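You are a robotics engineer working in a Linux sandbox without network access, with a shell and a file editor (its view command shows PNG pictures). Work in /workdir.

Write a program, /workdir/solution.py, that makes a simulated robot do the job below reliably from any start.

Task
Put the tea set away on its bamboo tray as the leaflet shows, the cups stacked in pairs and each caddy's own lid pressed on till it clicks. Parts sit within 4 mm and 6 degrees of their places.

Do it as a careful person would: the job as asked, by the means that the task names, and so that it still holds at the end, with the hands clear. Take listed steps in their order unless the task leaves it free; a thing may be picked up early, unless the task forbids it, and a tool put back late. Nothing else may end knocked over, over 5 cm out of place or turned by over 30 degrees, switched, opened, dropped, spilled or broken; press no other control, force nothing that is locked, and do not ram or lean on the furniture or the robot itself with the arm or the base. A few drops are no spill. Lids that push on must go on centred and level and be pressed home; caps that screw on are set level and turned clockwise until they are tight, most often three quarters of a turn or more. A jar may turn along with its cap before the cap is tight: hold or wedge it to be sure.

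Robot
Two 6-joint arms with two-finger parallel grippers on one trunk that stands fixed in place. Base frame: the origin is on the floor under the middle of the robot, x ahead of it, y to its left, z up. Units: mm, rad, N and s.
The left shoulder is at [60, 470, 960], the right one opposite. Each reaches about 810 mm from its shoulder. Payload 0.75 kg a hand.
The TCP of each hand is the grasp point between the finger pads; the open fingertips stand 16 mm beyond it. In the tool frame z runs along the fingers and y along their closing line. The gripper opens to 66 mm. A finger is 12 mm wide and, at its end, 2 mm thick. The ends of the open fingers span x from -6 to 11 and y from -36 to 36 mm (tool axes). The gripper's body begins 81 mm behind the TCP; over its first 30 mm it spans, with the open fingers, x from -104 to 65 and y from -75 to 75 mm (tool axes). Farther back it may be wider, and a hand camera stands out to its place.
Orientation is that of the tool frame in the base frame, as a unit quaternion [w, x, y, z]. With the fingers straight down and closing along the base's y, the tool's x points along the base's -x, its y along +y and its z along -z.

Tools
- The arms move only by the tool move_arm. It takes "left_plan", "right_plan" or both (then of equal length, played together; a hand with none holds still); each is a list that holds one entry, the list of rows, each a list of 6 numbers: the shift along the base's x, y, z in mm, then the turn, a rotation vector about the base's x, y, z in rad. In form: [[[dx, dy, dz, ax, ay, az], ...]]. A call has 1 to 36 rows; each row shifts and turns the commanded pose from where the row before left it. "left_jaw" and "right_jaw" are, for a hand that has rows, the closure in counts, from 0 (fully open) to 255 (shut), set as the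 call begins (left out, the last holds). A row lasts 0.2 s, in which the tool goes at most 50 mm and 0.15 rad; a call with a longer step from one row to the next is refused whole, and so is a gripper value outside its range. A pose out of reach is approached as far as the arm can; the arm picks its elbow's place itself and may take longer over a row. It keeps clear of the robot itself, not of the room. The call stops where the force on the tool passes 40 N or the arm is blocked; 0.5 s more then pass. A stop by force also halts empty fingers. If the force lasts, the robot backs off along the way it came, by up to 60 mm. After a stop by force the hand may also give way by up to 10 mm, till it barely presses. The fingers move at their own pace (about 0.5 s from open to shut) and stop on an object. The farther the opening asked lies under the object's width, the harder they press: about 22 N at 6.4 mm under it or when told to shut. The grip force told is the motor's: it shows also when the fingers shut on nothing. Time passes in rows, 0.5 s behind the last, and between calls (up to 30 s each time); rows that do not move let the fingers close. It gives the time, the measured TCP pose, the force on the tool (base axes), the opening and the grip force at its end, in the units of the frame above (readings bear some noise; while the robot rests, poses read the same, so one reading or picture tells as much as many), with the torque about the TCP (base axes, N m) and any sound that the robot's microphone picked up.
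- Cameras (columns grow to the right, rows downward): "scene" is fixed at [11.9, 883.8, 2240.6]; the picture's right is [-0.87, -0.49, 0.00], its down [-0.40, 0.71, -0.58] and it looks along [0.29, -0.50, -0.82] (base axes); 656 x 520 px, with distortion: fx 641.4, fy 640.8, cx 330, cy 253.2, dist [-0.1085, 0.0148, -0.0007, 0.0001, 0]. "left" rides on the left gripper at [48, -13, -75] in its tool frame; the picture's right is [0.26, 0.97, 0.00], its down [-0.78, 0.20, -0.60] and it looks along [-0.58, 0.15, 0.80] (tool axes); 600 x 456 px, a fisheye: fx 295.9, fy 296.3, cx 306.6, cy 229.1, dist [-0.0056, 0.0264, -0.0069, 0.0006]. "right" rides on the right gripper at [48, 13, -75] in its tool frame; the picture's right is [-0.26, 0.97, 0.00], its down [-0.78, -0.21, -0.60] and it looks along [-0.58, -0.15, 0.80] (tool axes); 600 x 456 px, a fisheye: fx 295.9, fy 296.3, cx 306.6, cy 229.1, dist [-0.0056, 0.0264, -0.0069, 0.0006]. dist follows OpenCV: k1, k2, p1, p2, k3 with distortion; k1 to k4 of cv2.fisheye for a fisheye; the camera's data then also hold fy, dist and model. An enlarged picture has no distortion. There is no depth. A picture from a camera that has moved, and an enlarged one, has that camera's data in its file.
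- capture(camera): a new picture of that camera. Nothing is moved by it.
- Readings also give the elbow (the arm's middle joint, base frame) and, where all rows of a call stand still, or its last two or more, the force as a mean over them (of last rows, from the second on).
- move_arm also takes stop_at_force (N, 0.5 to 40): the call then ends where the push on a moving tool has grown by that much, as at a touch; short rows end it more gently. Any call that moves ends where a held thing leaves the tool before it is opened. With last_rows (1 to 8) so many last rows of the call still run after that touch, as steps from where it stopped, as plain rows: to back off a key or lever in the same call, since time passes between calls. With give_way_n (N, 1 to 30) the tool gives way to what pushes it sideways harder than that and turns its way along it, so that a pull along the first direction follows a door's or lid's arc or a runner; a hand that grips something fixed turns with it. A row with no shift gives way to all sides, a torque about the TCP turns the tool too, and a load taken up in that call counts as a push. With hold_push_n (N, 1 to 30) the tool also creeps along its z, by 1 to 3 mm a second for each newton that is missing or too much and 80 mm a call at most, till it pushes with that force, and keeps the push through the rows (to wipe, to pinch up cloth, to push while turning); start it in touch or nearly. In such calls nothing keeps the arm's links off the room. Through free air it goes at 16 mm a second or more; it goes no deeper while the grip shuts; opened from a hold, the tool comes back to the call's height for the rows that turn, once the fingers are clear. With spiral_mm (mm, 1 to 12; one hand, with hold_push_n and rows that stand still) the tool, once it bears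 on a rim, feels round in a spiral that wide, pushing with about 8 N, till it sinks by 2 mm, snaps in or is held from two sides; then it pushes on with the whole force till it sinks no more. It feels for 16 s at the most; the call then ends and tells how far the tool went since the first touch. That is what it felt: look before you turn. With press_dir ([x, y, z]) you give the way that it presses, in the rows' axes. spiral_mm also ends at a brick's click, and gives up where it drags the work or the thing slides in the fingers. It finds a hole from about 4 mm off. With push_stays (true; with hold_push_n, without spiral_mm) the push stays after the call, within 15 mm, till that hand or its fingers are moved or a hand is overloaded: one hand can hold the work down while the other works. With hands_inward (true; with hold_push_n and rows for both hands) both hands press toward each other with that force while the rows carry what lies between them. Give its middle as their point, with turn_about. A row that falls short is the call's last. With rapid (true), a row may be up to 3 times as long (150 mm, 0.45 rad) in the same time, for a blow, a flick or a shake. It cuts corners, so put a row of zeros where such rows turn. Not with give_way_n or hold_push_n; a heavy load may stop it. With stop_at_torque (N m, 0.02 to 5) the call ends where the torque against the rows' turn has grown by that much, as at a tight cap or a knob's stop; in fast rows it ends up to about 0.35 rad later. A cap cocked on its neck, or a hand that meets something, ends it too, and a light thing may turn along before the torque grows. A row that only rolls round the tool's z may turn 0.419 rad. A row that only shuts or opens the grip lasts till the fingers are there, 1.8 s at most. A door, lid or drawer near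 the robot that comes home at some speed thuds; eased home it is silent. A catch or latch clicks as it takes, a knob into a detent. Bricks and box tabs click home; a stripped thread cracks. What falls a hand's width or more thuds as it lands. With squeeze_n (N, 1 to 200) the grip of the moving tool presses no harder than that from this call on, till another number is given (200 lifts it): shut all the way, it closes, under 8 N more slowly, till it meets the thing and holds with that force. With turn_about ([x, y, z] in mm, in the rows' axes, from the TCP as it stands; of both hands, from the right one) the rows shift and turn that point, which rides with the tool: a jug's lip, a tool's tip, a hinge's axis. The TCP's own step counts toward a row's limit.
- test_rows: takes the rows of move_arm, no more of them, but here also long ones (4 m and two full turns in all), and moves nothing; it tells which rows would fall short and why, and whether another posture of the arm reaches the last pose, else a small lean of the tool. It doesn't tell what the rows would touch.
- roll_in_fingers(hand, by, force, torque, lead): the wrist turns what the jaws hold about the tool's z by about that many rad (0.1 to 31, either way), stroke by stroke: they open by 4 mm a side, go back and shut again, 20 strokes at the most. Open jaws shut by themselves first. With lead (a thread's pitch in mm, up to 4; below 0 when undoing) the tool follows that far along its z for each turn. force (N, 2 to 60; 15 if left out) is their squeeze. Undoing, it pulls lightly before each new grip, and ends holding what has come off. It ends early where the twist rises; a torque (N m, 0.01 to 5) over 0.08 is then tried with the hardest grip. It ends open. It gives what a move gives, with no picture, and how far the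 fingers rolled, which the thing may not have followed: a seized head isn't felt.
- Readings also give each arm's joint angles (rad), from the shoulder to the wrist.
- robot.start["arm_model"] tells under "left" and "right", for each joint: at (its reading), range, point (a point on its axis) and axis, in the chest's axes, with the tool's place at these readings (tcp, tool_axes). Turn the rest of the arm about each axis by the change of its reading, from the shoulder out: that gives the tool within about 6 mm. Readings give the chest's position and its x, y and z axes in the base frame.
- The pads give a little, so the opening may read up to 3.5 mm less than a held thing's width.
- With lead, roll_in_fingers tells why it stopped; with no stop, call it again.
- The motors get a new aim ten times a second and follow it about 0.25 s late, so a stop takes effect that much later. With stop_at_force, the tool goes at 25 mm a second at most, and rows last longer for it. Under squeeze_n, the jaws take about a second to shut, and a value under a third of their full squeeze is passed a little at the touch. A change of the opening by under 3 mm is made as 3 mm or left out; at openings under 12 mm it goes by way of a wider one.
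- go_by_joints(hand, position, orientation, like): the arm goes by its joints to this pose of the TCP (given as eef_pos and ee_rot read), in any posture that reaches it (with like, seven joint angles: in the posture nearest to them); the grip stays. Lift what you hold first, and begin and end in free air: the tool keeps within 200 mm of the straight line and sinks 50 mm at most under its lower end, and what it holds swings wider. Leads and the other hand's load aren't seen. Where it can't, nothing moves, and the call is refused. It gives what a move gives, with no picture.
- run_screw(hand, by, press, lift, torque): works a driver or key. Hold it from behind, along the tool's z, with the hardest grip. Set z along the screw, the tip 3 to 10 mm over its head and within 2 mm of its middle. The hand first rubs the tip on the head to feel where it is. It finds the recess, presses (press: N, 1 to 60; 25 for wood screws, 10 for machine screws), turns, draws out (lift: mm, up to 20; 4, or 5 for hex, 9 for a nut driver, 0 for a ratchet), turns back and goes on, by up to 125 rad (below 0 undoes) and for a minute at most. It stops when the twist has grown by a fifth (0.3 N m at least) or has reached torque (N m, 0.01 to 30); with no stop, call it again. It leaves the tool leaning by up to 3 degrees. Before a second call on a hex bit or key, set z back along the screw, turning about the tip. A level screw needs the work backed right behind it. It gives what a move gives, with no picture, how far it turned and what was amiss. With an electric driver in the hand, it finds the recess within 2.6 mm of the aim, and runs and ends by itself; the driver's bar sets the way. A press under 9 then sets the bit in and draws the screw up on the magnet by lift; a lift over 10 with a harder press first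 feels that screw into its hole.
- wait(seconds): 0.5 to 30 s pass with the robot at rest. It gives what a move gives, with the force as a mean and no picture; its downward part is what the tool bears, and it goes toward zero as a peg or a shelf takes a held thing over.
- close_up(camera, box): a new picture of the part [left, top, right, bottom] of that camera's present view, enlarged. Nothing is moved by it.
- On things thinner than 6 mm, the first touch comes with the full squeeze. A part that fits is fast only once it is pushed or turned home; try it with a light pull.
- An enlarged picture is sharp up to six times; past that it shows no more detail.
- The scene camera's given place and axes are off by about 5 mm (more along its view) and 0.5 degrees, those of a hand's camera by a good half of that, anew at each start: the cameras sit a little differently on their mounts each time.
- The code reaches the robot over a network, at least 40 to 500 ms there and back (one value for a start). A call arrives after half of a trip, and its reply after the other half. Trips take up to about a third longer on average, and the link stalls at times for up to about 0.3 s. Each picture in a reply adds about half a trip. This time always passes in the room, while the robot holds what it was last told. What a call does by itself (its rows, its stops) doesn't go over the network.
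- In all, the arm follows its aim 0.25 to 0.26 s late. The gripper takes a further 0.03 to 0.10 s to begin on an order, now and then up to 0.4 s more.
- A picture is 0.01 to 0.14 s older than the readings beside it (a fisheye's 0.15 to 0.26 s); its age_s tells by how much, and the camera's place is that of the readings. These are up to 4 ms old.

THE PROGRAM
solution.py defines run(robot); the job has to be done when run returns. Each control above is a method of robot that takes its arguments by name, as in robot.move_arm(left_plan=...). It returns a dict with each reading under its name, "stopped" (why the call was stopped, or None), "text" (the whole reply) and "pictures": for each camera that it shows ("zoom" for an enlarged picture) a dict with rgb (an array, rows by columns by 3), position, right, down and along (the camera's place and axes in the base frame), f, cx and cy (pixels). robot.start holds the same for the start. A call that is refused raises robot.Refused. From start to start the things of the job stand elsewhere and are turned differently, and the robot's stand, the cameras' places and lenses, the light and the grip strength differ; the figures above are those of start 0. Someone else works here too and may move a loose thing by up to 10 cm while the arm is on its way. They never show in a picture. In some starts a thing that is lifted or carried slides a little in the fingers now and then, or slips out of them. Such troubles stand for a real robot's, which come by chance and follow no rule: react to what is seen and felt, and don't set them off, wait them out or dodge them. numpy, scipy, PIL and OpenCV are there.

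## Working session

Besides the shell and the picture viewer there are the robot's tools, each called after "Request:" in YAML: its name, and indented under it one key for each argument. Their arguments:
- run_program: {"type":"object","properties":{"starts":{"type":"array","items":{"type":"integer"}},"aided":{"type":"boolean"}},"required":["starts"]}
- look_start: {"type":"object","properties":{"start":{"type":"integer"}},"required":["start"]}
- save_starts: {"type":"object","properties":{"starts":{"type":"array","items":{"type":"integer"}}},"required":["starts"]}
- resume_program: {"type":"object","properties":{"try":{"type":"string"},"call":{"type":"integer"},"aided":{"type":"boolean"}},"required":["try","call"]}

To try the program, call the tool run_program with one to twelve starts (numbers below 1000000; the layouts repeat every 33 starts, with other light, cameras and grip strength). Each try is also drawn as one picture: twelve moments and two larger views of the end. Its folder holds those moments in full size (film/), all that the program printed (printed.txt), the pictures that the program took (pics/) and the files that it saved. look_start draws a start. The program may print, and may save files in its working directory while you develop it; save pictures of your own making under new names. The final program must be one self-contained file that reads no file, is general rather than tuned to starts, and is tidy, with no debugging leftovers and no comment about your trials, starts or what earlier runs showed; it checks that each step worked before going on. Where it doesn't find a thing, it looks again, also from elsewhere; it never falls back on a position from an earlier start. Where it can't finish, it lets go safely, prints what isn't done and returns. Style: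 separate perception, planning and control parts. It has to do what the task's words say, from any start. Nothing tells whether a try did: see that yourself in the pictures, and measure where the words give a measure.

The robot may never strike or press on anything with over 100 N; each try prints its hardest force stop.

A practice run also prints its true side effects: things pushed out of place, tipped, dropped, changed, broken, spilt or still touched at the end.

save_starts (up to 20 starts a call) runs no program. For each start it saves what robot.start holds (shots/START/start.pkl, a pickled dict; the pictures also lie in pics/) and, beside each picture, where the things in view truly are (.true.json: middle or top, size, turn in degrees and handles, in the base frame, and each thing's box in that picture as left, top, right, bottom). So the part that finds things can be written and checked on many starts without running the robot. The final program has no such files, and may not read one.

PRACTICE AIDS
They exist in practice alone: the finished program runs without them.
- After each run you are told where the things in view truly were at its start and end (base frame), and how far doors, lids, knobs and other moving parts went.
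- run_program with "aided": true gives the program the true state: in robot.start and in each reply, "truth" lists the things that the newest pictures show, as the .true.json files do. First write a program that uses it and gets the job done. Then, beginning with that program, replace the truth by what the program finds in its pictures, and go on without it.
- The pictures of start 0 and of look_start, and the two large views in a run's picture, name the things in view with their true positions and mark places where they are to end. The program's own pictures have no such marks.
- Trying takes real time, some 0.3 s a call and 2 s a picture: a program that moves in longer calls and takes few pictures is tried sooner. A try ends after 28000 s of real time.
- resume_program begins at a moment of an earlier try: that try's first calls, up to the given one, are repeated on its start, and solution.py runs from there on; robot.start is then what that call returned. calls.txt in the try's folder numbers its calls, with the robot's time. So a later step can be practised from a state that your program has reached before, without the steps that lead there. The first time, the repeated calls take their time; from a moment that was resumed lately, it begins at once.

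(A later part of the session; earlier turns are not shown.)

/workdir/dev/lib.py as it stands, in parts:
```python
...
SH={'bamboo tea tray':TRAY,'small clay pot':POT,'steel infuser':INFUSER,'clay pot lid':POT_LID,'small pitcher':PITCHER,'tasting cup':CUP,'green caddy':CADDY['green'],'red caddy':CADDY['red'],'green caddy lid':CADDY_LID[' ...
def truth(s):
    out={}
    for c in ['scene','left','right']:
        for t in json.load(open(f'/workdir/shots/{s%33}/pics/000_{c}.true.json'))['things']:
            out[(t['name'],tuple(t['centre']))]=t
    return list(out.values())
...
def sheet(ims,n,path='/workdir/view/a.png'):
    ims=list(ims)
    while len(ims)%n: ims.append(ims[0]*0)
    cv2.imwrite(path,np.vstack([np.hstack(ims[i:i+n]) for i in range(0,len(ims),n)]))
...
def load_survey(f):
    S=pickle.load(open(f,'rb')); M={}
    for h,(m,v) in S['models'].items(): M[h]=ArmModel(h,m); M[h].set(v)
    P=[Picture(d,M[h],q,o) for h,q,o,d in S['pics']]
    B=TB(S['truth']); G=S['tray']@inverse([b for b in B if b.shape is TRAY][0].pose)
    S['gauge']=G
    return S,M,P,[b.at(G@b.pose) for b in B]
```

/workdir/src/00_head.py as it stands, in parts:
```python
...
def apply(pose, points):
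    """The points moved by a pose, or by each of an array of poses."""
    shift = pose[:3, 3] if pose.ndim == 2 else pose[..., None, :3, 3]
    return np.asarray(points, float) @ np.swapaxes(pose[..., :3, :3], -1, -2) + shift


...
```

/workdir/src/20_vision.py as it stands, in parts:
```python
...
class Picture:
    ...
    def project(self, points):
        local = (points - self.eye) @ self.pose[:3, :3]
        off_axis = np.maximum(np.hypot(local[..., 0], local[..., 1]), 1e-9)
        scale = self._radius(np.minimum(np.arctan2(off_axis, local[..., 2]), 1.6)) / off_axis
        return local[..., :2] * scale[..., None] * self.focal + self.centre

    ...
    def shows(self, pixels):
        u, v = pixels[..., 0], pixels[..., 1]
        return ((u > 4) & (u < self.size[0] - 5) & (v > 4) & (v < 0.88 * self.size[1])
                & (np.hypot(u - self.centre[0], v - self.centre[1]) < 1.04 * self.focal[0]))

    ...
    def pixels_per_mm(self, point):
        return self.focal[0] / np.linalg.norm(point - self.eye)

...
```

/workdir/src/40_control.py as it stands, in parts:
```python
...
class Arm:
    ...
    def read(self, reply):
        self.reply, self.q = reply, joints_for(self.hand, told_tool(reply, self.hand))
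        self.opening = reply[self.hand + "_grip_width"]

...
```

```bash
cd /workdir && cat src/25_find.py src/26_parts.py src/27_clutter.py src/28_obstacles.py
```

```text
class Grid:
    """Points on a level, a step apart; the first index runs along x and the second along y."""

    def __init__(self, low, high, step):
        self.low, self.step = np.array(low, float), step
        self.xy = np.stack(np.meshgrid(*(np.arange(a, b, step) for a, b in zip(low, high)), indexing="ij"), -1)
        self.shape = self.xy.shape[:2]

    def at(self, z):
        return np.dstack([self.xy, np.full(self.shape, z)])

    def index(self, points):
        cell = np.round((points[..., :2] - self.low) / self.step).astype(int)
        return np.clip(cell[..., 0], 0, self.shape[0] - 1), np.clip(cell[..., 1], 0, self.shape[1] - 1)


WORKSPACE = (180, -560), (940, 720)


def correlate(image, kernel):
    return cv2.filter2D(np.float32(image), -1, np.float32(kernel), borderType=cv2.BORDER_CONSTANT)


def is_bamboo(colours):
    red, green, blue = np.moveaxis(colours, -1, 0)
    return (red > 1.08 * green) & (green > 1.25 * blue) & (green > 0.68 * red)


def is_cloth(colours):
    red, green, blue = np.moveaxis(colours, -1, 0)
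    return (green > 1.12 * red) & (green > 1.12 * blue) & (green < 1.6 * red) & (green > 30)


def guess_tray(picture):
    """The tray's rough pose, up to half a turn, from where the picture shows bamboo."""
    grid, window = Grid(*WORKSPACE, 6), Grid((-180, -180), (181, 181), 6)
    colours, seen = picture.look_at(grid.at(TABLE_Z + TRAY_TOP), sigma=1.8)
    bamboo = is_bamboo(colours) & seen
    best = (0, None)
    for yaw in np.arange(0, np.pi, 4 * DEG):
        beyond = (np.abs(window.xy @ about_z(yaw)[:2, :2]) - TRAY_HALF).max(-1)
        inside, around = np.clip(0.5 - beyond / 16, 0, 1), beyond < 30
        score = correlate(bamboo, 2 * inside - around) - 0.5 * correlate(seen & ~bamboo, inside)
        if score.max() / inside.sum() > max(best[0], 0.15):
            best = (score.max() / inside.sum(), upright(*grid.xy.reshape(-1, 2)[score.argmax()], TABLE_Z, yaw))
    return best[1]


def find_tray(picture, covariance, others=()):
    """The tray's fit in a picture where nothing is known of its place."""
    guess = guess_tray(picture)
    if guess is None:
        return Fit(None, covariance)
    fits = [fit_pose(picture, [Body(TRAY, guess @ upright(0, 0, 0, turn))], others, covariance) for turn in (0, np.pi)]
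    fits += [fit_pose(picture, [Body(TRAY, fit.pose)], others, covariance) for fit in fits]
    return max(fits, key=lambda fit: fit.support)


READING_NOISE = spread(0.3, 0.0012)


class Calibration:
    """Fits both arms' models and the tray's place to what the hands' cameras have seen of the tray."""

    def __init__(self, models):
        self.models, self.sightings, self.tray = models, [], None
        self.belief = np.diag(np.r_[ArmModel.SPREAD, ArmModel.SPREAD, 1e3, 1e3, 10] ** -2.0)
        self.covariance = np.linalg.inv(self.belief)

    def gradient(self, hand, q):
        """How the tray's pose, as this camera would find it, strays with the unknowns: 6 by 39."""
        model, rows, first = self.models[hand], np.zeros((6, 39)), 18 * HANDS.index(hand)
        rows[:, first:first + 18] = -carried(self.tray[:3, 3] - model.camera(q)[:3, 3]) @ model.camera_gradient(q)
        rows[[0, 1, 5], [36, 37, 38]] = 1
        return rows

    def doubt(self, hand, q):
        """The covariance of the tray's pose in a picture yet to be taken."""
        rows = self.gradient(hand, q)
        return rows @ self.covariance @ rows.T + READING_NOISE

    def add(self, picture, fit):
        self.sightings.append((picture.model.hand, picture.q, inverse(picture.pose) @ fit.pose, fit.covariance))
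        if self.tray is None:
            self.tray = upright(*fit.pose[:2, 3], TABLE_Z, yaw_of(fit.pose))
        for _ in range(5):
            information = self.belief.copy()
            pull = -self.belief @ np.r_[(*(self.models[hand].values for hand in HANDS), np.zeros(3))]
            for hand, q, seen, covariance in self.sightings:
                miss = difference(self.models[hand].camera(q) @ seen, self.tray)
                rows, weight = self.gradient(hand, q), np.linalg.inv(covariance + READING_NOISE)
                weight /= np.sqrt(1 + miss @ weight @ miss / 12)
                information += rows.T @ weight @ rows
                pull += rows.T @ weight @ miss
            self.covariance = np.linalg.inv(information)
            step = self.covariance @ pull
            for hand, change in zip(HANDS, step[:36].reshape(2, 18)):
                self.models[hand].set(self.models[hand].values + change)
            self.tray = nudged(self.tray, np.r_[step[36:38], 0, 0, 0, step[38]])
def rim_votes(pictures, grid, rim):
    """For each place, how well the pictures agree that a rim of this height and these radii stands over it."""
    window = Grid((-30, -30), (30.1, 30.1), grid.step)
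    x, y = np.moveaxis(window.xy, -1, 0)
    ring = sum(np.exp(-((np.hypot(x, y) - radius) / 1.8) ** 2) for radius in rim[1:])
    ring, doubled = ring / ring.sum(), 2 * np.arctan2(y, x)
    along, across, weight = np.zeros((3, *grid.shape), np.float32)
    for picture in pictures:
        near = np.linalg.norm(grid.xy - picture.eye[:2], axis=-1) < 1.7 * (picture.eye[2] - TABLE_Z - rim[0])
        if not near.any():
            continue
        box = tuple(slice(index.min(), index.max() + 1) for index in np.nonzero(near))
        colours, seen = picture.look_at(grid.at(TABLE_Z + rim[0])[box])
        seen &= near[box]
        dx, dy = (cv2.Sobel(colours, -1, *order, ksize=1) for order in ((0, 1), (1, 0)))
        scale = seen / ((dx ** 2 + dy ** 2).sum(-1) + 25 ** 2)
        along[box] += scale * (dx ** 2 - dy ** 2).sum(-1)
        across[box] += scale * (2 * dx * dy).sum(-1)
        weight[box] += seen
    votes = correlate(along, ring * np.cos(doubled)) + correlate(across, ring * np.sin(doubled))
    return votes / (correlate(weight, ring) + 0.5)


def peaks(votes, grid, count):
    tops = (votes >= cv2.dilate(votes, np.ones((9, 9)))) & (votes > 0.12)
    return grid.xy[tops][np.argsort(-votes[tops])[:count]]


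def body_pixels(picture, body, others):
    """The colours seen and the colours expected at points spread over what shows of a body, and its share in view."""
    reach = body.shape.reach + body.shape.height / 2
    offsets = Grid((-reach, -reach), (reach, reach), reach / 14).at(0).reshape(-1, 3)
    middle = apply(body.pose, UP * body.shape.height / 2)
    rays = unit(middle + offsets @ turn_between(UP, unit(middle - picture.eye)).T - picture.eye)
    pixels = picture.project(picture.eye + rays)
    whole = trace([body], picture.eye, rays)[1] == 0
    _, owner, _, expected = trace([body, *picture.fingers, *others], picture.eye, rays)
    shown = (owner == 0) & picture.shows(pixels)
    return sample(picture.blurred(0.7), pixels[shown]), expected[shown], shown.sum() / max(whole.sum(), 1)


def redness(colours):
    return (colours[:, 0] - colours[:, 1]) / (colours[:, 0] + colours[:, 1] + 20)


def wrong_colour(picture, body, others):
    """By how much the body's hue in the picture misses its own, allowing for glare: 0 to about 0.6."""
    seen, expected, _ = body_pixels(picture, body, others)
    expected = np.nan_to_num(expected, nan=100) if np.isnan(body.shape.solids[0][0].colours).all() else expected
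    known = ~np.isnan(expected[:, 0])
    if known.sum() < 5:
        return 0.0
    found, own = np.median(redness(seen[known])), np.median(redness(expected[known]))
    low, high = sorted((0.5 * own, 1.2 * own))
    return max(low - 0.04 - found, found - high - 0.04, 0.0)


def best_pictures(pictures, body, others, count):
    """The pictures that show most of the body, large and from well above."""
    def worth(picture):
        sight = unit(picture.eye - body.position)
        return picture.pixels_per_mm(body.position) * sight[2] * picture.shows(picture.project(body.position + 20 * UP))

    near = [picture for picture in sorted(pictures, key=worth, reverse=True)[:3 * count] if worth(picture) > 0.25]
    worths = [worth(picture) * body_pixels(picture, body, others)[2] ** 3 for picture in near]
    return [near[k] for k in np.argsort(worths)[::-1][:count] if worths[k] > 0.08]


def find_turn(pictures, body, others):
    """The body turned about its axis so that its handle, spout or lip lies where the pictures show it."""
    def score(turn):
        turned, total = body.at(body.pose @ upright(0, 0, 0, turn)), 0.0
        for picture in pictures:
            edges = visible_edges(picture, [turned], others, 2.5)
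            edges = edges[np.hypot(*apply(inverse(turned.pose), edges.points)[:, :2].T) > body.shape.radius + 1.2]
            if len(edges):
                pixels, normals = edges.in_picture(picture)
                total += edge_scores(picture, edges, pixels[:, None], normals, 1.0).sum() / (len(edges) + 6)
        return total

    turn = max(np.arange(0, 360, 10) * DEG, key=score)
    return body.at(body.pose @ upright(0, 0, 0, max(turn + np.arange(-6, 7, 3) * DEG, key=score)))


def standing(shift, turn=1e-4):
    """The covariance of a thing that stands level at a known height."""
    return spread((shift, shift, 0.3), (0.002, 0.002, turn))


def examine(pictures, body, others):
    """The body fitted to the best of the pictures, and how well they bear it out (up to 1)."""
    pictures, scores, places = best_pictures(pictures, body, others, 3), [], []
    if body.shape.directed and pictures:
        body = find_turn(pictures, body, others)
    for picture in pictures:
        fit = fit_pose(picture, [body], others, standing(2, 3 * DEG if body.shape.directed else 1e-4), wide=False)
        scores.append(fit.support - 1.5 * wrong_colour(picture, body.at(fit.pose), others))
        places.append(difference(fit.pose, body.pose) * [1, 1, 0, 0, 0, 1])
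    if not pictures:
        return body, 0.0
    return body.at(nudged(body.pose, np.median(places, axis=0))), np.mean(scores)


def find_parts(pictures, names, known, area=WORKSPACE):
    """The named parts, standing on the table clear of the known bodies, as far as the pictures show them."""
    grid, trials = Grid(*area, 2.5), []
    free = Obstacles(known).clearance(grid.at(TABLE_Z + 5)) > 14
    votes = {rim: rim_votes(pictures, grid, rim) * free for rim in {PARTS[name].rim for name in names}}
    for shape in dict.fromkeys(PARTS[name] for name in names):
        alike = sum(part.rim == shape.rim for part in PARTS.values())
        for x, y in peaks(votes[shape.rim], grid, alike + (1 if shape.directed else 3)):
            body, score = examine(pictures, Body(shape, upright(x, y, TABLE_Z)), known)
            trials.append((score + 0.7 * votes[shape.rim][grid.index(np.array([x, y]))], score, body))
    found = {}
    for _, score, body in sorted(trials, key=lambda trial: -trial[0]):
        name = next((name for name in names if name not in found and PARTS[name] is body.shape), None)
        apart = all(np.linalg.norm(body.position - other.position) > 38 for other in found.values())
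        if name and apart and score > 0.4:
            found[name] = Body(body.shape, body.pose, name)
    find_parts.trials = trials
    return found
class Clutter:
    """Whatever else stands on the cloth, as heights: a place is free where a picture shows the cloth through it."""
    LEVELS = np.arange(0, 161, 16)
    TALL = 300

    def __init__(self, pictures, known):
        self.grid = grid = Grid(*WORKSPACE, 6)
        points = np.stack([grid.at(TABLE_Z + level) for level in self.LEVELS])
        cloth, other = np.zeros((2, *points.shape[:-1]))
        for picture in pictures:
            colours, seen = picture.look_at(points, known)
            seen &= np.linalg.norm(grid.xy - picture.eye[:2], axis=-1) < 2.5 * (picture.eye[2] - points[..., 2])
            green = is_cloth(colours)
            cloth, other = cloth + (seen & green), other + (seen & ~green)
        free = cloth > 0.1 * other
        labels, _ = ndimage.label(ndimage.binary_opening(free[0] | (Obstacles(known).clearance(points[0]) < 12)))
        table = labels == np.bincount(labels[free[0] & (labels > 0)]).argmax()
        corners = cv2.boxPoints(cv2.minAreaRect(np.float32(np.argwhere(table & free[0])[:, ::-1])))
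        covered = cv2.fillConvexPoly(np.zeros(grid.shape, np.uint8), np.int32(corners.round()), 1)
        self.inland = ndimage.distance_transform_edt(np.pad(covered, 1))[1:-1, 1:-1] * grid.step
        taken = ndimage.binary_opening(~free[0] & (other[0] > 0) & (self.inland > 15), np.ones((2, 2)))
        heights = taken * np.where(free.any(0), self.LEVELS[free.argmax(0)], self.TALL)
        nearest = ndimage.distance_transform_edt(self.inland <= 21, return_indices=True)[1]
        self.heights = heights[tuple(nearest)]
        levels = np.arange(0, self.TALL + 60, grid.step)
        self.distance = ndimage.distance_transform_edt(levels >= self.heights[..., None]) * grid.step

    def clearance(self, points):
        cells = (points - [*self.grid.low, TABLE_Z]) / self.grid.step
        return ndimage.map_coordinates(self.distance, np.moveaxis(cells, -1, 0), order=1, mode="nearest") - 7
class Obstacles:
    """Tells how far points are from bodies that stand upright and from a map of heights."""

    def __init__(self, bodies, clutter=None):
        self.clutter = clutter
        self.trays = [inverse(body.pose) for body in bodies if body.shape is TRAY]
        self.posts = np.array([(*apply(body.pose, (x, 0, top)), radius) for body in bodies
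                               for x, radius, top in body.shape.posts]).reshape(-1, 4)

    def clearance(self, points):
        """The distance to the nearest obstacle, not counting the table; negative inside."""
        def beyond(aside, above):
            return np.hypot(np.maximum(aside, 0), np.maximum(above, 0)) + np.minimum(np.maximum(aside, above), 0)

        least = np.full(points.shape[:-1], 100.0) if self.clutter is None else self.clutter.clearance(points)
        for x, y, top, radius in self.posts:
            aside = np.hypot(points[..., 0] - x, points[..., 1] - y) - radius
            least = np.minimum(least, beyond(aside, points[..., 2] - top))
        for to_tray in self.trays:
            own = apply(to_tray, points)
            least = np.minimum(least, beyond((np.abs(own[..., :2]) - TRAY_HALF).max(-1), own[..., 2] - TRAY_TOP))
        return least
```

```bash
cd /workdir && cat src/30_plan.py src/32_grasp.py src/40_control.py src/50_task.py dev/lib.py dev/x4.py dev/t13.py
```

```text
# ---------------------------------------------------------------- planning

def bearing(hand, point):
    """The direction from the shoulder to a point, seen from above."""
    return np.arctan2(*(point[:2] - SHOULDER[hand][:2])[::-1])


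def glide(hand, start, end, count):
    """Tool poses, easing in and out, along which the wrist goes straight and the hand turns within its range."""
    wrists = [pose[:3, 3] - WRIST * pose[:3, 2] for pose in (start, end)]
    headings = [bearing(hand, wrist) + wrap(np.arctan2(-pose[0, 1], pose[1, 1]) - bearing(hand, wrist))
                for pose, wrist in zip((start, end), wrists)]
    first, last = (about_z(-heading) @ pose[:3, :3] for heading, pose in zip(headings, (start, end)))
    tipping = rotation_vector(last @ first.T)
    poses = []
    for part in (1 - np.cos(np.pi * np.arange(1, count + 1) / count)) / 2:
        axes = about_z(headings[0] + part * (headings[1] - headings[0])) @ rotation(part * tipping) @ first
        poses.append(make_pose(wrists[0] + part * (wrists[1] - wrists[0]) + WRIST * axes[:, 2], axes))
    return np.array(poses)


def lookouts(hand):
    """Tool poses, high over everything, from which the camera sees this hand's side of the table."""
    side = 1 if hand == "left" else -1
    spots = [(420, 70, 970, 0, 10), (520, 170, 960, 0, 15), (530, 400, 960, 0, 15), (400, 420, 970, 60, 0),
             (400, 330, 970, -70, 0), (280, 400, 970, 0, 0), (290, 130, 970, 0, 0)]
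    return [make_pose((x, side * y, z), hand_axes(side * heading * DEG, lean * DEG)) for x, y, z, heading, lean in spots]


def telling_view(calibration, picture, random):
    """The tool pose, well over the table, from which a picture of the tray would add most to the calibration."""
    model, tray, camera = picture.model, calibration.tray, copy.copy(picture)
    marks = apply(tray, box_corners((-120, 0, 120), (-75, 0, 75), (TRAY_TOP,)))
    best = (-np.inf, None)
    for _ in range(700):
        heading = bearing(model.hand, tray[:3, 3]) + random.uniform(-1.9, 1.9)
        axes = hand_axes(heading, random.uniform(-15, 40) * DEG)
        sight = axes @ unit([random.uniform(-0.5, -0.1), random.uniform(-0.3, 0.3), 1])
        eye = marks[4] - random.uniform(190, 320) * sight
        tool = make_pose(eye - axes @ model.mount[:3, 3], axes)
        if tool[2, 3] < TABLE_Z + 150 or tool[0, 3] > marks[:, 0].max() - 60 or model.leeway(tool) < 0:
            continue
        camera.place(tool @ model.mount)
        hidden = trace(camera.fingers, camera.eye, unit(marks - camera.eye))[1] >= 0
        if (camera.shows(camera.project(marks)) & ~hidden).sum() >= 7:
            gain = np.linalg.slogdet(calibration.doubt(model.hand, model.joints(tool)) + spread(0.2, 0.002))[1]
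            best = max(best, (gain, tool), key=lambda pair: pair[0])
    return best[1]
PINCH = np.array([3.0, 0.0, 10.0])      # the point between the fingertips, in the tool frame, that a part's axis meets
LEANS = np.array([-20, -10, 0, 10, 15, 20, 25, 30, 35, 40, 45, 50, 55, 60]) * DEG
HEADINGS = np.arange(0, 360, 10) * DEG


@functools.lru_cache(maxsize=None)
def hand_balls(hand, opening):
    """Rows of x, y, z in the tool frame and radius, which together outline the hand."""
    sections = np.array(FINGER_SECTIONS[::-1], float)
    balls = []
    for z in (16, 12, 8, 4, 0, -5, -10, -16, -23, -31, -40, -50, -62):
        x0, x1, y0, y1 = (np.interp(z, sections[:, 0], column) for column in sections.T[1:])
        balls += [(x, side * (opening / 2 + y), z, 0) for side in (1, -1)
                  for x, y in ((x0, y0), (x1, y0), (x0, y1), (x1, y1), ((x0 + x1) / 2, y1))]
    balls += [(x, y, -89, 13) for x in (-10, 12) for y in np.linspace(-66, 66, 9)]
    balls += [(x, -14 if hand == "left" else 14, z, 13) for x, z in ((53, -81), (50, -95), (35, -98))]
    balls += [(x, y, z, 14) for x in (-100, -83, -66) for y in (-10, 10) for z in (-102, -126)]
    return np.array(balls + [(0, 0, z, 42) for z in (-135, -165, -200)])


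def part_balls(shape, in_tool):
    """The outline of a held part's underside, like that of the hand."""
    angles = np.arange(12) * np.pi / 6
    points = [(shape.radius * np.cos(angle), shape.radius * np.sin(angle), 0) for angle in angles] + [(0, 0, 0)]
    points += [(x + np.sign(x) * radius, 0, 14) for x, radius, _ in shape.posts]
    return np.c_[apply(in_tool, points), np.zeros(len(points))]


def room(obstacles, tools, balls):
    """For each tool pose, how far the balls stay from the obstacles; the bulky ones need more."""
    points, bulky = apply(tools, balls[:, :3]), balls[:, 3] > 0
    clearance = np.minimum(obstacles.clearance(points), np.where(bulky, points[..., 2] - TABLE_Z, np.inf))
    return (clearance - balls[:, 3] - 3 * bulky).min(-1)


def grasp_pose(shape, position, heading, lean):
    """The tool pose, or an array of them, that holds a part which stands at the position."""
    axes = hand_axes(heading, lean)
    height = shape.grip[0] + (16 - PINCH[2]) * np.cos(lean) + 5.5 * np.abs(np.sin(lean))
    return make_pose(position + np.multiply.outer(height, UP) - axes @ PINCH, axes)


def grasp_costs(model, body, obstacles, opening):
    """How awkward it is to hold the body where it stands, by lean and by heading from the body's own x."""
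    shape = body.shape
    lean, heading = np.meshgrid(LEANS, HEADINGS, indexing="ij")
    tools = grasp_pose(shape, body.position, heading + yaw_of(body.pose), lean)
    leeway = np.minimum(model.leeway(lifted(tools, -12)), model.leeway(lifted(tools, 65)))
    usable = (leeway > 0) & (~shape.directed | (np.abs(np.sin(heading)) < 0.72) if shape.directed else True)
    costs = np.full(lean.shape, np.inf)
    if usable.any():
        clearance = room(obstacles, tools[usable], hand_balls(model.hand, opening))
        off_line = np.abs(wrap(heading + yaw_of(body.pose) - bearing(model.hand, body.position)))
        ease = ((lean / 0.6) ** 2 + (lean < 0) * 0.3 + 0.5 * np.exp(-leeway.clip(0) / 0.1) + 0.1 * off_line ** 2
                + 0.6 * shape.directed * np.sin(heading) ** 2)
        costs[usable] = np.where(clearance > 1.5, ease[usable] + 5 * np.exp(-clearance.clip(0) / 3), np.inf)
    return costs


@dataclass
class Transfer:
    """A part's way in one hand from where it stands to a goal."""
    cost: float
    hand: str = None
    lean: float = 0.0
    pick_heading: float = 0.0   # from the part's own x
    goal: np.ndarray = None     # the part's pose there, turned as the hand will hold it


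def cheapest_transfer(body, goal, picks, places):
    """The best transfer, from each hand's grasp costs at both ends."""
    best = Transfer(np.inf)
    for hand in HANDS:
        costs = picks[hand][:, :, None] + 1.5 * places[hand][:, None, :]
        if body.shape.directed:
            costs = np.where(np.eye(len(HEADINGS)), costs, np.inf)
        lean, pick, place = np.unravel_index(costs.argmin(), costs.shape)
        if costs.min() < best.cost:
            turned = goal @ upright(0, 0, 0, HEADINGS[place] - HEADINGS[pick])
            best = Transfer(costs.min(), hand, LEANS[lean], HEADINGS[pick], turned)
    return best


RELAY_COST = 3.0


def plan_transfer(models, body, goal, others, clutter, direct=True):
    """The next transfer that brings the body to the goal: straight there, or to a free spot to take it anew."""
    shape, obstacles = body.shape, Obstacles(others, clutter)

    def costs(pose, opening):
        return {hand: grasp_costs(models[hand], body.at(pose), obstacles, opening) for hand in HANDS}

    picks, places = costs(body.pose, shape.grip[2]), costs(goal, shape.grip[1] + RELEASE)
    best = cheapest_transfer(body, goal, picks, places) if direct else Transfer(np.inf)
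    least = RELAY_COST + min(c.min() for c in picks.values()) + 1.5 * min(c.min() for c in places.values())
    if best.cost > least:
        for spot in free_spots(body, obstacles):
            pose = upright(*spot, yaw_of(body.pose))
            there = costs(pose, shape.grip[2])
            for steps in range(len(HEADINGS)) if shape.directed else [0]:
                turned = pose @ upright(0, 0, 0, HEADINGS[steps])
                shifted = {hand: np.roll(c, -steps, 1) + 0.6 * shape.directed * np.sin(HEADINGS) ** 2
                           for hand, c in there.items()}
                first = cheapest_transfer(body, turned, picks, shifted)
                first.cost += (RELAY_COST + cheapest_transfer(body, goal, shifted, places).cost
                               + np.linalg.norm(spot - body.position) / 1000)
                best = min(best, first, key=lambda transfer: transfer.cost)
    return best


RELEASE = 9.0     # by how much the fingers open to let go


def free_spots(body, obstacles):
    """Places on the cloth, a hand's width apart, with room to set the body down."""
    clutter = obstacles.clutter
    points = clutter.grid.at(TABLE_Z + 5)
    spare = np.minimum(obstacles.clearance(points) - body.shape.reach, 3 * (clutter.inland - body.shape.radius - 4))
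    spots = []
    while spare.max() > 8 and len(spots) < 60:
        spot = clutter.grid.xy.reshape(-1, 2)[spare.argmax()]
        spare[np.linalg.norm(clutter.grid.xy - spot, axis=-1) < 55] = 0
        spots.append(np.r_[spot, TABLE_Z])
    return spots
# ----------------------------------------------------------------- control

FRICTION = np.array([3, 14, 5, 4, 3, 4]) * 1e-3     # by how much a moving joint trails its command
PARKED = np.array([1.0, -0.7, 2.2, 0, 1.6, 0])
MOST_ROWS = 36


def told_tool(reply, hand):
    return make_pose(reply[hand + "_eef_pos"], Rotation.from_quat(np.roll(reply[hand + "_ee_rot"], -1)).as_matrix())


def told_camera(data):
    return make_pose(data["position"], rotation(rotation_vector(np.c_[data["right"], data["down"], data["along"]])))


class Arm:
    """Moves one arm by its readings. Poses are true ones, as far as its model knows."""

    def __init__(self, robot, hand):
        self.robot, self.hand = robot, hand
        self.model = ArmModel(hand, inverse(told_tool(robot.start, hand)) @ told_camera(robot.start["pictures"][hand]))
        self.read(robot.start)
        self.command = self.q - droop(hand, self.q)

    def read(self, reply):
        self.reply, self.q = reply, joints_for(self.hand, told_tool(reply, self.hand))
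        self.opening = reply[self.hand + "_grip_width"]

    @property
    def tool(self):
        return self.model.tool(self.q)

    @property
    def slack(self):
        """How far each joint's command lies beyond it, apart from droop."""
        return self.command + droop(self.hand, self.q) - self.q

    def look(self):
        data = self.robot.capture(camera=self.hand)["pictures"][self.hand]
        self.q = joints_for(self.hand, told_camera(data) @ inverse(self.model.told_mount))
        return Picture(data, self.model, self.q, self.opening)

    def send(self, commands, jaw=None, **options):
        """Plays joint commands, one a row or more where the step is long. Returns why it stopped early, or None."""
        poses, rows = [tool_at(self.hand, q) for q in [self.command, *commands]], []
        for before, after in zip(poses, poses[1:]):
            step = difference(after, before)
            pieces = int(max(np.linalg.norm(step[:3]) / 48, np.linalg.norm(step[3:]) / 0.145)) + 1
            rows += [(step / pieces).tolist()] * pieces
        if jaw is not None:
            options[self.hand + "_jaw"] = int(np.clip(round(jaw), 0, 255))
        for first in range(0, len(rows), MOST_ROWS):
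            self.read(self.robot.move_arm(**{self.hand + "_plan": [rows[first:first + MOST_ROWS]]}, **options))
            if self.reply["stopped"]:
                self.command = self.q - droop(self.hand, self.q)
                return self.reply["stopped"]
        self.command = commands[-1]
        return None

    def follow(self, path, **options):
        """Takes the joints along a path through free air, making up for droop and friction."""
        commands, slack, last = [], self.slack, self.q
        for q in path:
            limit = np.clip(np.sign(q - last) * slack, FRICTION, (2 if len(path) < 3 else 1) * FRICTION)
            slack = np.clip(slack + 6 * (q - last), -limit, limit)
            commands.append(q - droop(self.hand, q) + slack)
            last = q
        return self.send(commands, **options)

    def move(self, tool, pace=35.0, **options):
        """Glides to a pose at no more than pace mm a row."""
        start = self.tool
        turn = np.abs(self.model.joints(tool) - self.q).max()
        count = int(1.6 * max(np.linalg.norm(tool[:3, 3] - start[:3, 3]), 300 * turn * (pace > 15)) / pace) + 1
        return self.follow([self.model.joints(pose) for pose in glide(self.hand, start, tool, count)], **options)

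    def park(self):
        q = PARKED * [-1 if self.hand == "left" else 1, 1, 1, 1, 1, 1]
        if np.abs(q - self.q).max() > 0.1:
            self.move(self.model.tool(q), 45)
class GivenUp(Exception):
    """The job cannot go on."""


class Job:
    def __init__(self, robot):
        self.arms = {hand: Arm(robot, hand) for hand in HANDS}
        self.calibration = Calibration({hand: arm.model for hand, arm in self.arms.items()})
        self.random = np.random.default_rng(0)

    def take(self, hand):
        """The arm of this hand, with the other one out of its way."""
        self.arms[HANDS[hand == "left"]].park()
        return self.arms[hand]

    def sight_tray(self, picture):
        """Adds the picture to the calibration if it shows the tray well."""
        calibration, hand = self.calibration, picture.model.hand
        if hand in [sighting[0] for sighting in calibration.sightings]:
            doubt = 2 * calibration.doubt(hand, picture.q) + spread(2, 0.6 * DEG)
            fit = fit_pose(picture, [Body(TRAY, calibration.tray)], [], doubt)
        else:
            fit = find_tray(picture, spread((10, 10, 25), 4 * DEG))
        if fit.support > 0.72 and fit.count > 200:
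            calibration.add(picture, fit)
            picture.place()
            return True
        return False

    def survey(self, hand):
        """Looks over one side of the table and calibrates that arm on the tray."""
        arm, pictures, sightings = self.take(hand), [], 0
        for tool in lookouts(hand):
            arm.move(tool, 45)
            pictures.append(arm.look())
            sightings += self.sight_tray(pictures[-1])
        if not sightings:
            raise GivenUp("the tray was not found")
        for _ in range(7):
            tool = telling_view(self.calibration, pictures[-1], self.random)
            if tool is not None:
                arm.move(tool, 45)
                pictures.append(arm.look())
                self.sight_tray(pictures[-1])
        return pictures
import glob,pickle,json,sys,time
for _f in sorted(glob.glob('/workdir/src/*.py')):
    exec(compile(open(_f).read(),_f,'exec'),globals())
np.set_printoptions(precision=2,suppress=True,linewidth=170)
SH={'bamboo tea tray':TRAY,'small clay pot':POT,'steel infuser':INFUSER,'clay pot lid':POT_LID,'small pitcher':PITCHER,'tasting cup':CUP,'green caddy':CADDY['green'],'red caddy':CADDY['red'],'green caddy lid':CADDY_LID['green'],'red caddy lid':CADDY_LID['red']}
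def truth(s):
    out={}
    for c in ['scene','left','right']:
        for t in json.load(open(f'/workdir/shots/{s%33}/pics/000_{c}.true.json'))['things']:
            out[(t['name'],tuple(t['centre']))]=t
    return list(out.values())
def tbodies(T):
    out=[]
    for t in T:
        if t['name'] in SH:
            p=upright(*t['centre'][:2],t['foot_top_z'][0],t['yaw']*DEG)
            out.append(Body(SH[t['name']],p,t['name']))
    return out
def overlay(pic,bodies,others=(),scale=2,crop=None,gamma=0.75,spacing=4.0,dots=True):
    im=np.clip((np.maximum(pic.rgb[:,:,::-1],0)/255.)**gamma*280,0,255).astype('uint8')
    im=cv2.resize(im,None,fx=scale,fy=scale,interpolation=cv2.INTER_CUBIC)
    e=visible_edges(pic,bodies,others,spacing) if bodies else []
    if len(e):
        px,n=e.in_picture(pic)
        m,c=nearest_edges(pic,e,px,n,2)
        for p,mm,cc in zip(px,m,c) if dots else ():
            q=np.round((p+0.5)*scale-0.5).astype(int); k=2 if scale>1 else 1
            im[max(q[1],0):q[1]+k,max(q[0],0):q[0]+k]=(0,255,255) if abs(mm)<1.1 and cc>0.5 else (255,0,255)
    if crop:
        a=px if len(e) else np.array([[0,0],[600,456]]); c=(a.min(0)+a.max(0))/2*scale; w=max((a.max(0)-a.min(0)).max()*scale*1.2,50)
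        M=np.array([[crop/w,0,crop/2-c[0]*crop/w],[0,crop/w,crop/2-c[1]*crop/w]])
        im=cv2.warpAffine(im,M,(crop,crop),flags=cv2.INTER_LINEAR)
    return im
def told_mount(r,h,p=None):
    p=p or r['pictures'][h]
    return inverse(tool_pose(r,h))@make_pose(p['position'],Rotation.from_matrix(np.c_[p['right'],p['down'],p['along']]).as_matrix())
def sheet(ims,n,path='/workdir/view/a.png'):
    ims=list(ims)
    while len(ims)%n: ims.append(ims[0]*0)
    cv2.imwrite(path,np.vstack([np.hstack(ims[i:i+n]) for i in range(0,len(ims),n)]))
def loadpic(f):
    d=json.load(open(f[:-4]+'.json')); d['rgb']=cv2.imread(f)[:,:,::-1].copy(); return d
def put(im,t,y=14): cv2.putText(im,t,(3,y),0,0.45,(0,0,0),3);cv2.putText(im,t,(3,y),0,0.45,(255,255,255),1); return im
def tool_pose(r,h):
    q=r[h+'_ee_rot']; return make_pose(r[h+'_eef_pos'],Rotation.from_quat([*q[1:],q[0]]).as_matrix())
def TB(T):
    B=tbodies(T)
    for b in B:
        if b.shape is PITCHER: b.pose=b.pose@upright(0,0,0,np.pi)
        if b.shape is POT: b.pose=b.pose@make_pose((-1.0,0,0))
    return B
def load_survey(f):
    S=pickle.load(open(f,'rb')); M={}
    for h,(m,v) in S['models'].items(): M[h]=ArmModel(h,m); M[h].set(v)
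    P=[Picture(d,M[h],q,o) for h,q,o,d in S['pics']]
    B=TB(S['truth']); G=S['tray']@inverse([b for b in B if b.shape is TRAY][0].pose)
    S['gauge']=G
    return S,M,P,[b.at(G@b.pose) for b in B]
import pickle,time
def run(robot):
    raw=[]; cap=robot.capture
    class R:
        start=robot.start
        def move_arm(s,**k):
            r=robot.move_arm(**k)
            if r['stopped']: print(r['stopped'])
            return r
        def capture(s,**k):
            r=robot.capture(**k); raw.append(r); return r
    job=Job(R()); P=[]
    for h in HANDS: P+=job.survey(h)
    T={}
    for r in raw:
        for t in r.get('truth',[]): T[t['name'],tuple(t['centre'])]=t
    pickle.dump(dict(pics=[(p.model.hand,p.q,p.opening,r['pictures'][p.model.hand]) for p,r in zip(P,raw)],models={h:(a.model.told_mount,a.model.values) for h,a in job.arms.items()},tray=job.calibration.tray,truth=list(T.values()),sight=job.calibration.sightings,raw=[{k:v for k,v in r.items() if k not in('pictures','truth')} for r in raw]),open('survey.pkl','wb'))
    print(len(job.calibration.sightings),job.calibration.tray[:2,3],yaw_of(job.calibration.tray)/DEG)
exec(open('/workdir/dev/lib.py').read())
ims=[]
for f in sys.argv[1:]:
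    S,M,P,B=load_survey(f); t=time.time()
    C=Clutter(P,B); print('%.1fs'%(time.time()-t))
    im=cv2.applyColorMap(np.uint8(np.minimum(C.heights,170)*1.5),cv2.COLORMAP_JET); im[(C.heights==0)]=(90,140,90); im[(C.inland==0)&(C.heights==0)]=60
    im[Obstacles(B).clearance(C.grid.at(745))<0]=255
    for t in S['truth']:
        if t['name'] not in SH: i,j=C.grid.index(apply(S['gauge'],t['centre'])); im[i,j]=(255,0,255); print(t['name'],t['foot_top_z'][1]-740,C.heights[i-2:i+3,j-2:j+3].max(),end='; ')
    ims.append(put(cv2.resize(im[::-1,::-1],None,fx=3,fy=3,interpolation=cv2.INTER_NEAREST),f))
sheet(ims,3)
```

View /workdir/start0/pics/000_scene.png

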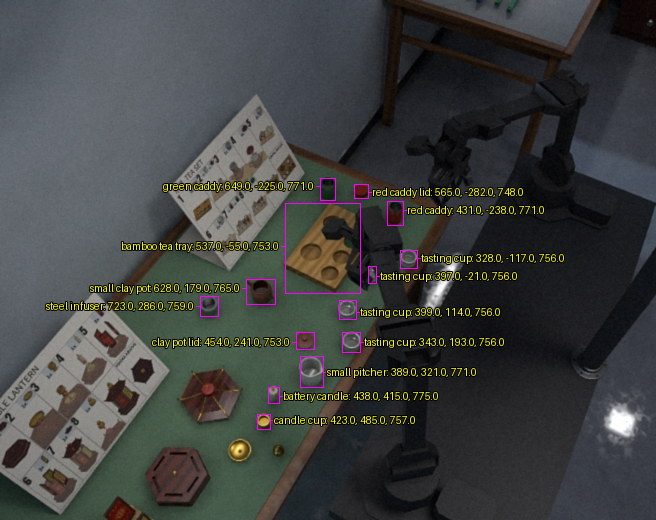

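```bash
cd /workdir && cat > dev/t14.py <<'EOF'
exec(open('/workdir/dev/lib.py').read())
ims=[]
for f in sys.argv[1:]:
    S,M,P,B=load_survey(f)
    for t in S['truth']:
        if 'candle' in t['name']:
            c=apply(S['gauge'],t['centre']); print(f,t['name'],t['size'],t['foot_top_z'],c)
            ps=[p for p in P if p.shows(p.project(c))]
            ps.sort(key=lambda p:-p.pixels_per_mm(c))
            for p in (ps+ps+ps+ps)[:4]:
                u,v=p.project(c); k=150/(130*p.pixels_per_mm(c))
                Mx=np.array([[k,0,75-u*k],[0,k,75-v*k]])
                ims.append(cv2.warpAffine(np.uint8(p.rgb.clip(0,255))[:,:,::-1],Mx,(150,150)))
            break
sheet(ims,8)
EOF
python dev/t14.py runs/010_start*/survey.pkl runs/011_start*/survey.pkl; python - <<'EOF'
exec(open('/workdir/dev/lib.py').read())
import collections
c=collections.Counter()
for s in range(33):
    for t in truth(s):
        if t['name'] not in SH: c[t['name'],tuple(np.round(t['size'],-1)),tuple(t['foot_top_z'])]+=1
for k,v in sorted(c.items()): print(k,v)
EOF
```

```text
runs/010_start13/survey.pkl battery candle [22.0, 22.0, 70.0] [740.0, 810.0] [451.26 463.22 775.  ]
runs/010_start26/survey.pkl battery candle [22.0, 22.0, 70.0] [740.0, 810.0] [435.83 460.65 775.  ]
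runs/011_start2/survey.pkl battery candle [22.0, 22.0, 70.0] [740.0, 810.0] [381.23 420.66 775.  ]
runs/011_start21/survey.pkl battery candle [22.0, 22.0, 70.0] [740.0, 810.0] [390.35 412.13 775.  ]
runs/011_start24/survey.pkl battery candle [22.0, 22.0, 70.0] [740.0, 810.0] [436.89 365.42 775.  ]
runs/011_start28/survey.pkl battery candle [22.0, 22.0, 70.0] [740.0, 810.0] [400.19 613.68 775.  ]
runs/011_start30/survey.pkl battery candle [22.0, 22.0, 70.0] [740.0, 810.0] [387.25 362.41 775.  ]
runs/011_start5/survey.pkl battery candle [22.0, 22.0, 70.0] [740.0, 810.0] [391.62 465.39 775.  ]
('battery candle', (np.float64(20.0), np.float64(20.0), np.float64(70.0)), (740.0, 810.0)) 29
('candle cup', (np.float64(30.0), np.float64(30.0), np.float64(30.0)), (740.0, 774.0)) 17
('gourd finial', (np.float64(30.0), np.float64(30.0), np.float64(40.0)), (740.0, 778.0)) 6
('lantern roof', (np.float64(150.0), np.float64(130.0), np.float64(60.0)), (740.0, 804.0)) 3
('leaflet', (np.float64(420.0), np.float64(190.0), np.float64(260.0)), (740.0, 1005.0)) 4
```

View /workdir/view/a.png

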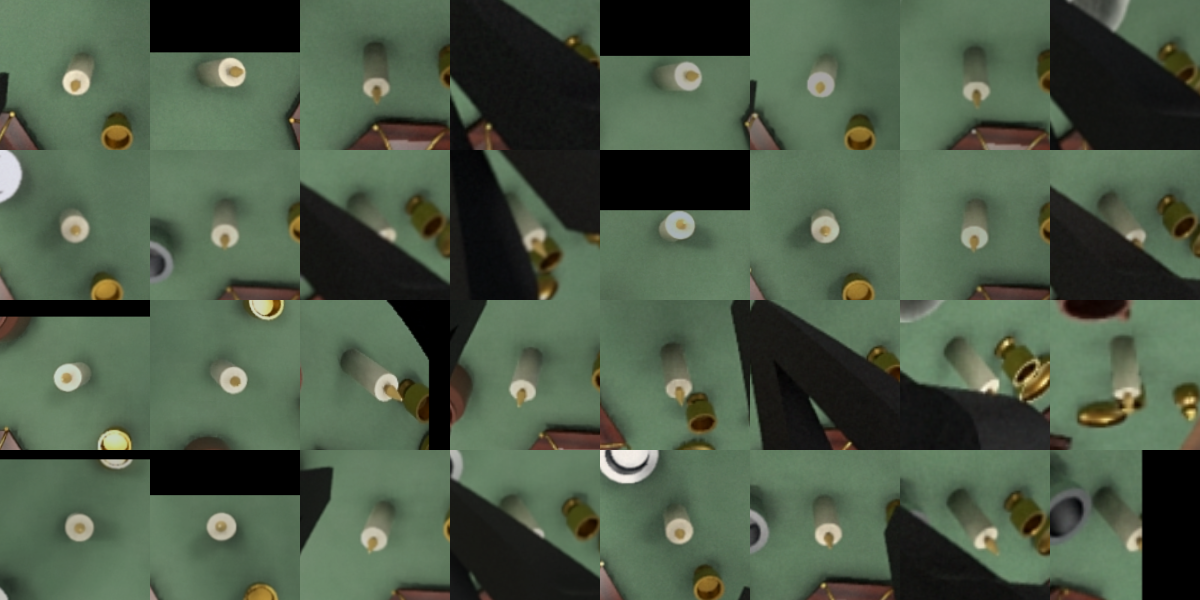

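```bash
cd /workdir && python - <<'EOF'
import re
s=open('src/25_find.py').read()
s=s.replace("return (green > 1.12 * red) & (green > 1.12 * blue) & (green < 1.6 * red) & (green > 30)","return (green > 1.17 * red) & (green > 1.15 * blue) & (green < 1.55 * red) & (green < 1.55 * blue) & (green > 30)")
open('src/25_find.py','w').write(s)
s=open('src/27_clutter.py').read()
s=s.replace("""        taken = ndimage.binary_opening(~free[0] & (other[0] > 0) & (self.inland > 15), np.ones((2, 2)))
        heights = taken * np.where(free.any(0), self.LEVELS[free.argmax(0)], self.TALL)
""","""        solid = ~free & (other > 0) & (self.inland > 15)
        solid[1:] &= (other[1:] > 2) | solid[:1]
        solid = ndimage.binary_opening(solid, np.ones((1, 2, 2)))
        ended = free & (np.cumsum(solid[:4], 0)[np.minimum(np.arange(len(free)), 3)] > 0)
        heights = solid[:4].any(0) * np.where(ended.any(0), self.LEVELS[ended.argmax(0)], self.TALL)
        heights = ndimage.grey_closing(heights, 4)
""")
open('src/27_clutter.py','w').write(s)
EOF
python dev/t13.py runs/010_start*/survey.pkl runs/011_start*/survey.pkl
```

```text
2.6s
leaflet 265.0 300; battery candle 70.0 96; candle cup 34.0 64; lantern roof 64.0 80; gourd finial 38.0 48; 2.2s
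leaflet 265.0 300; battery candle 70.0 96; lantern roof 64.0 80; candle cup 34.0 64; gourd finial 38.0 48; 2.4s
battery candle 70.0 96; leaflet 265.0 300; lantern roof 64.0 80; candle cup 34.0 80; gourd finial 38.0 48; 2.5s
leaflet 265.0 300; battery candle 70.0 96; lantern roof 64.0 80; candle cup 34.0 64; gourd finial 38.0 64; 2.5s
battery candle 70.0 80; candle cup 34.0 80; lantern roof 64.0 80; gourd finial 38.0 48; leaflet 265.0 300; 2.5s
leaflet 265.0 300; battery candle 70.0 144; lantern roof 64.0 80; candle cup 34.0 112; gourd finial 38.0 0; 2.5s
battery candle 70.0 80; leaflet 265.0 300; candle cup 34.0 80; lantern roof 64.0 80; gourd finial 38.0 48; drip pan 12.0 80; 2.5s
leaflet 265.0 300; battery candle 70.0 96; lantern roof 64.0 80; candle cup 34.0 80; gourd finial 38.0 48; 
```

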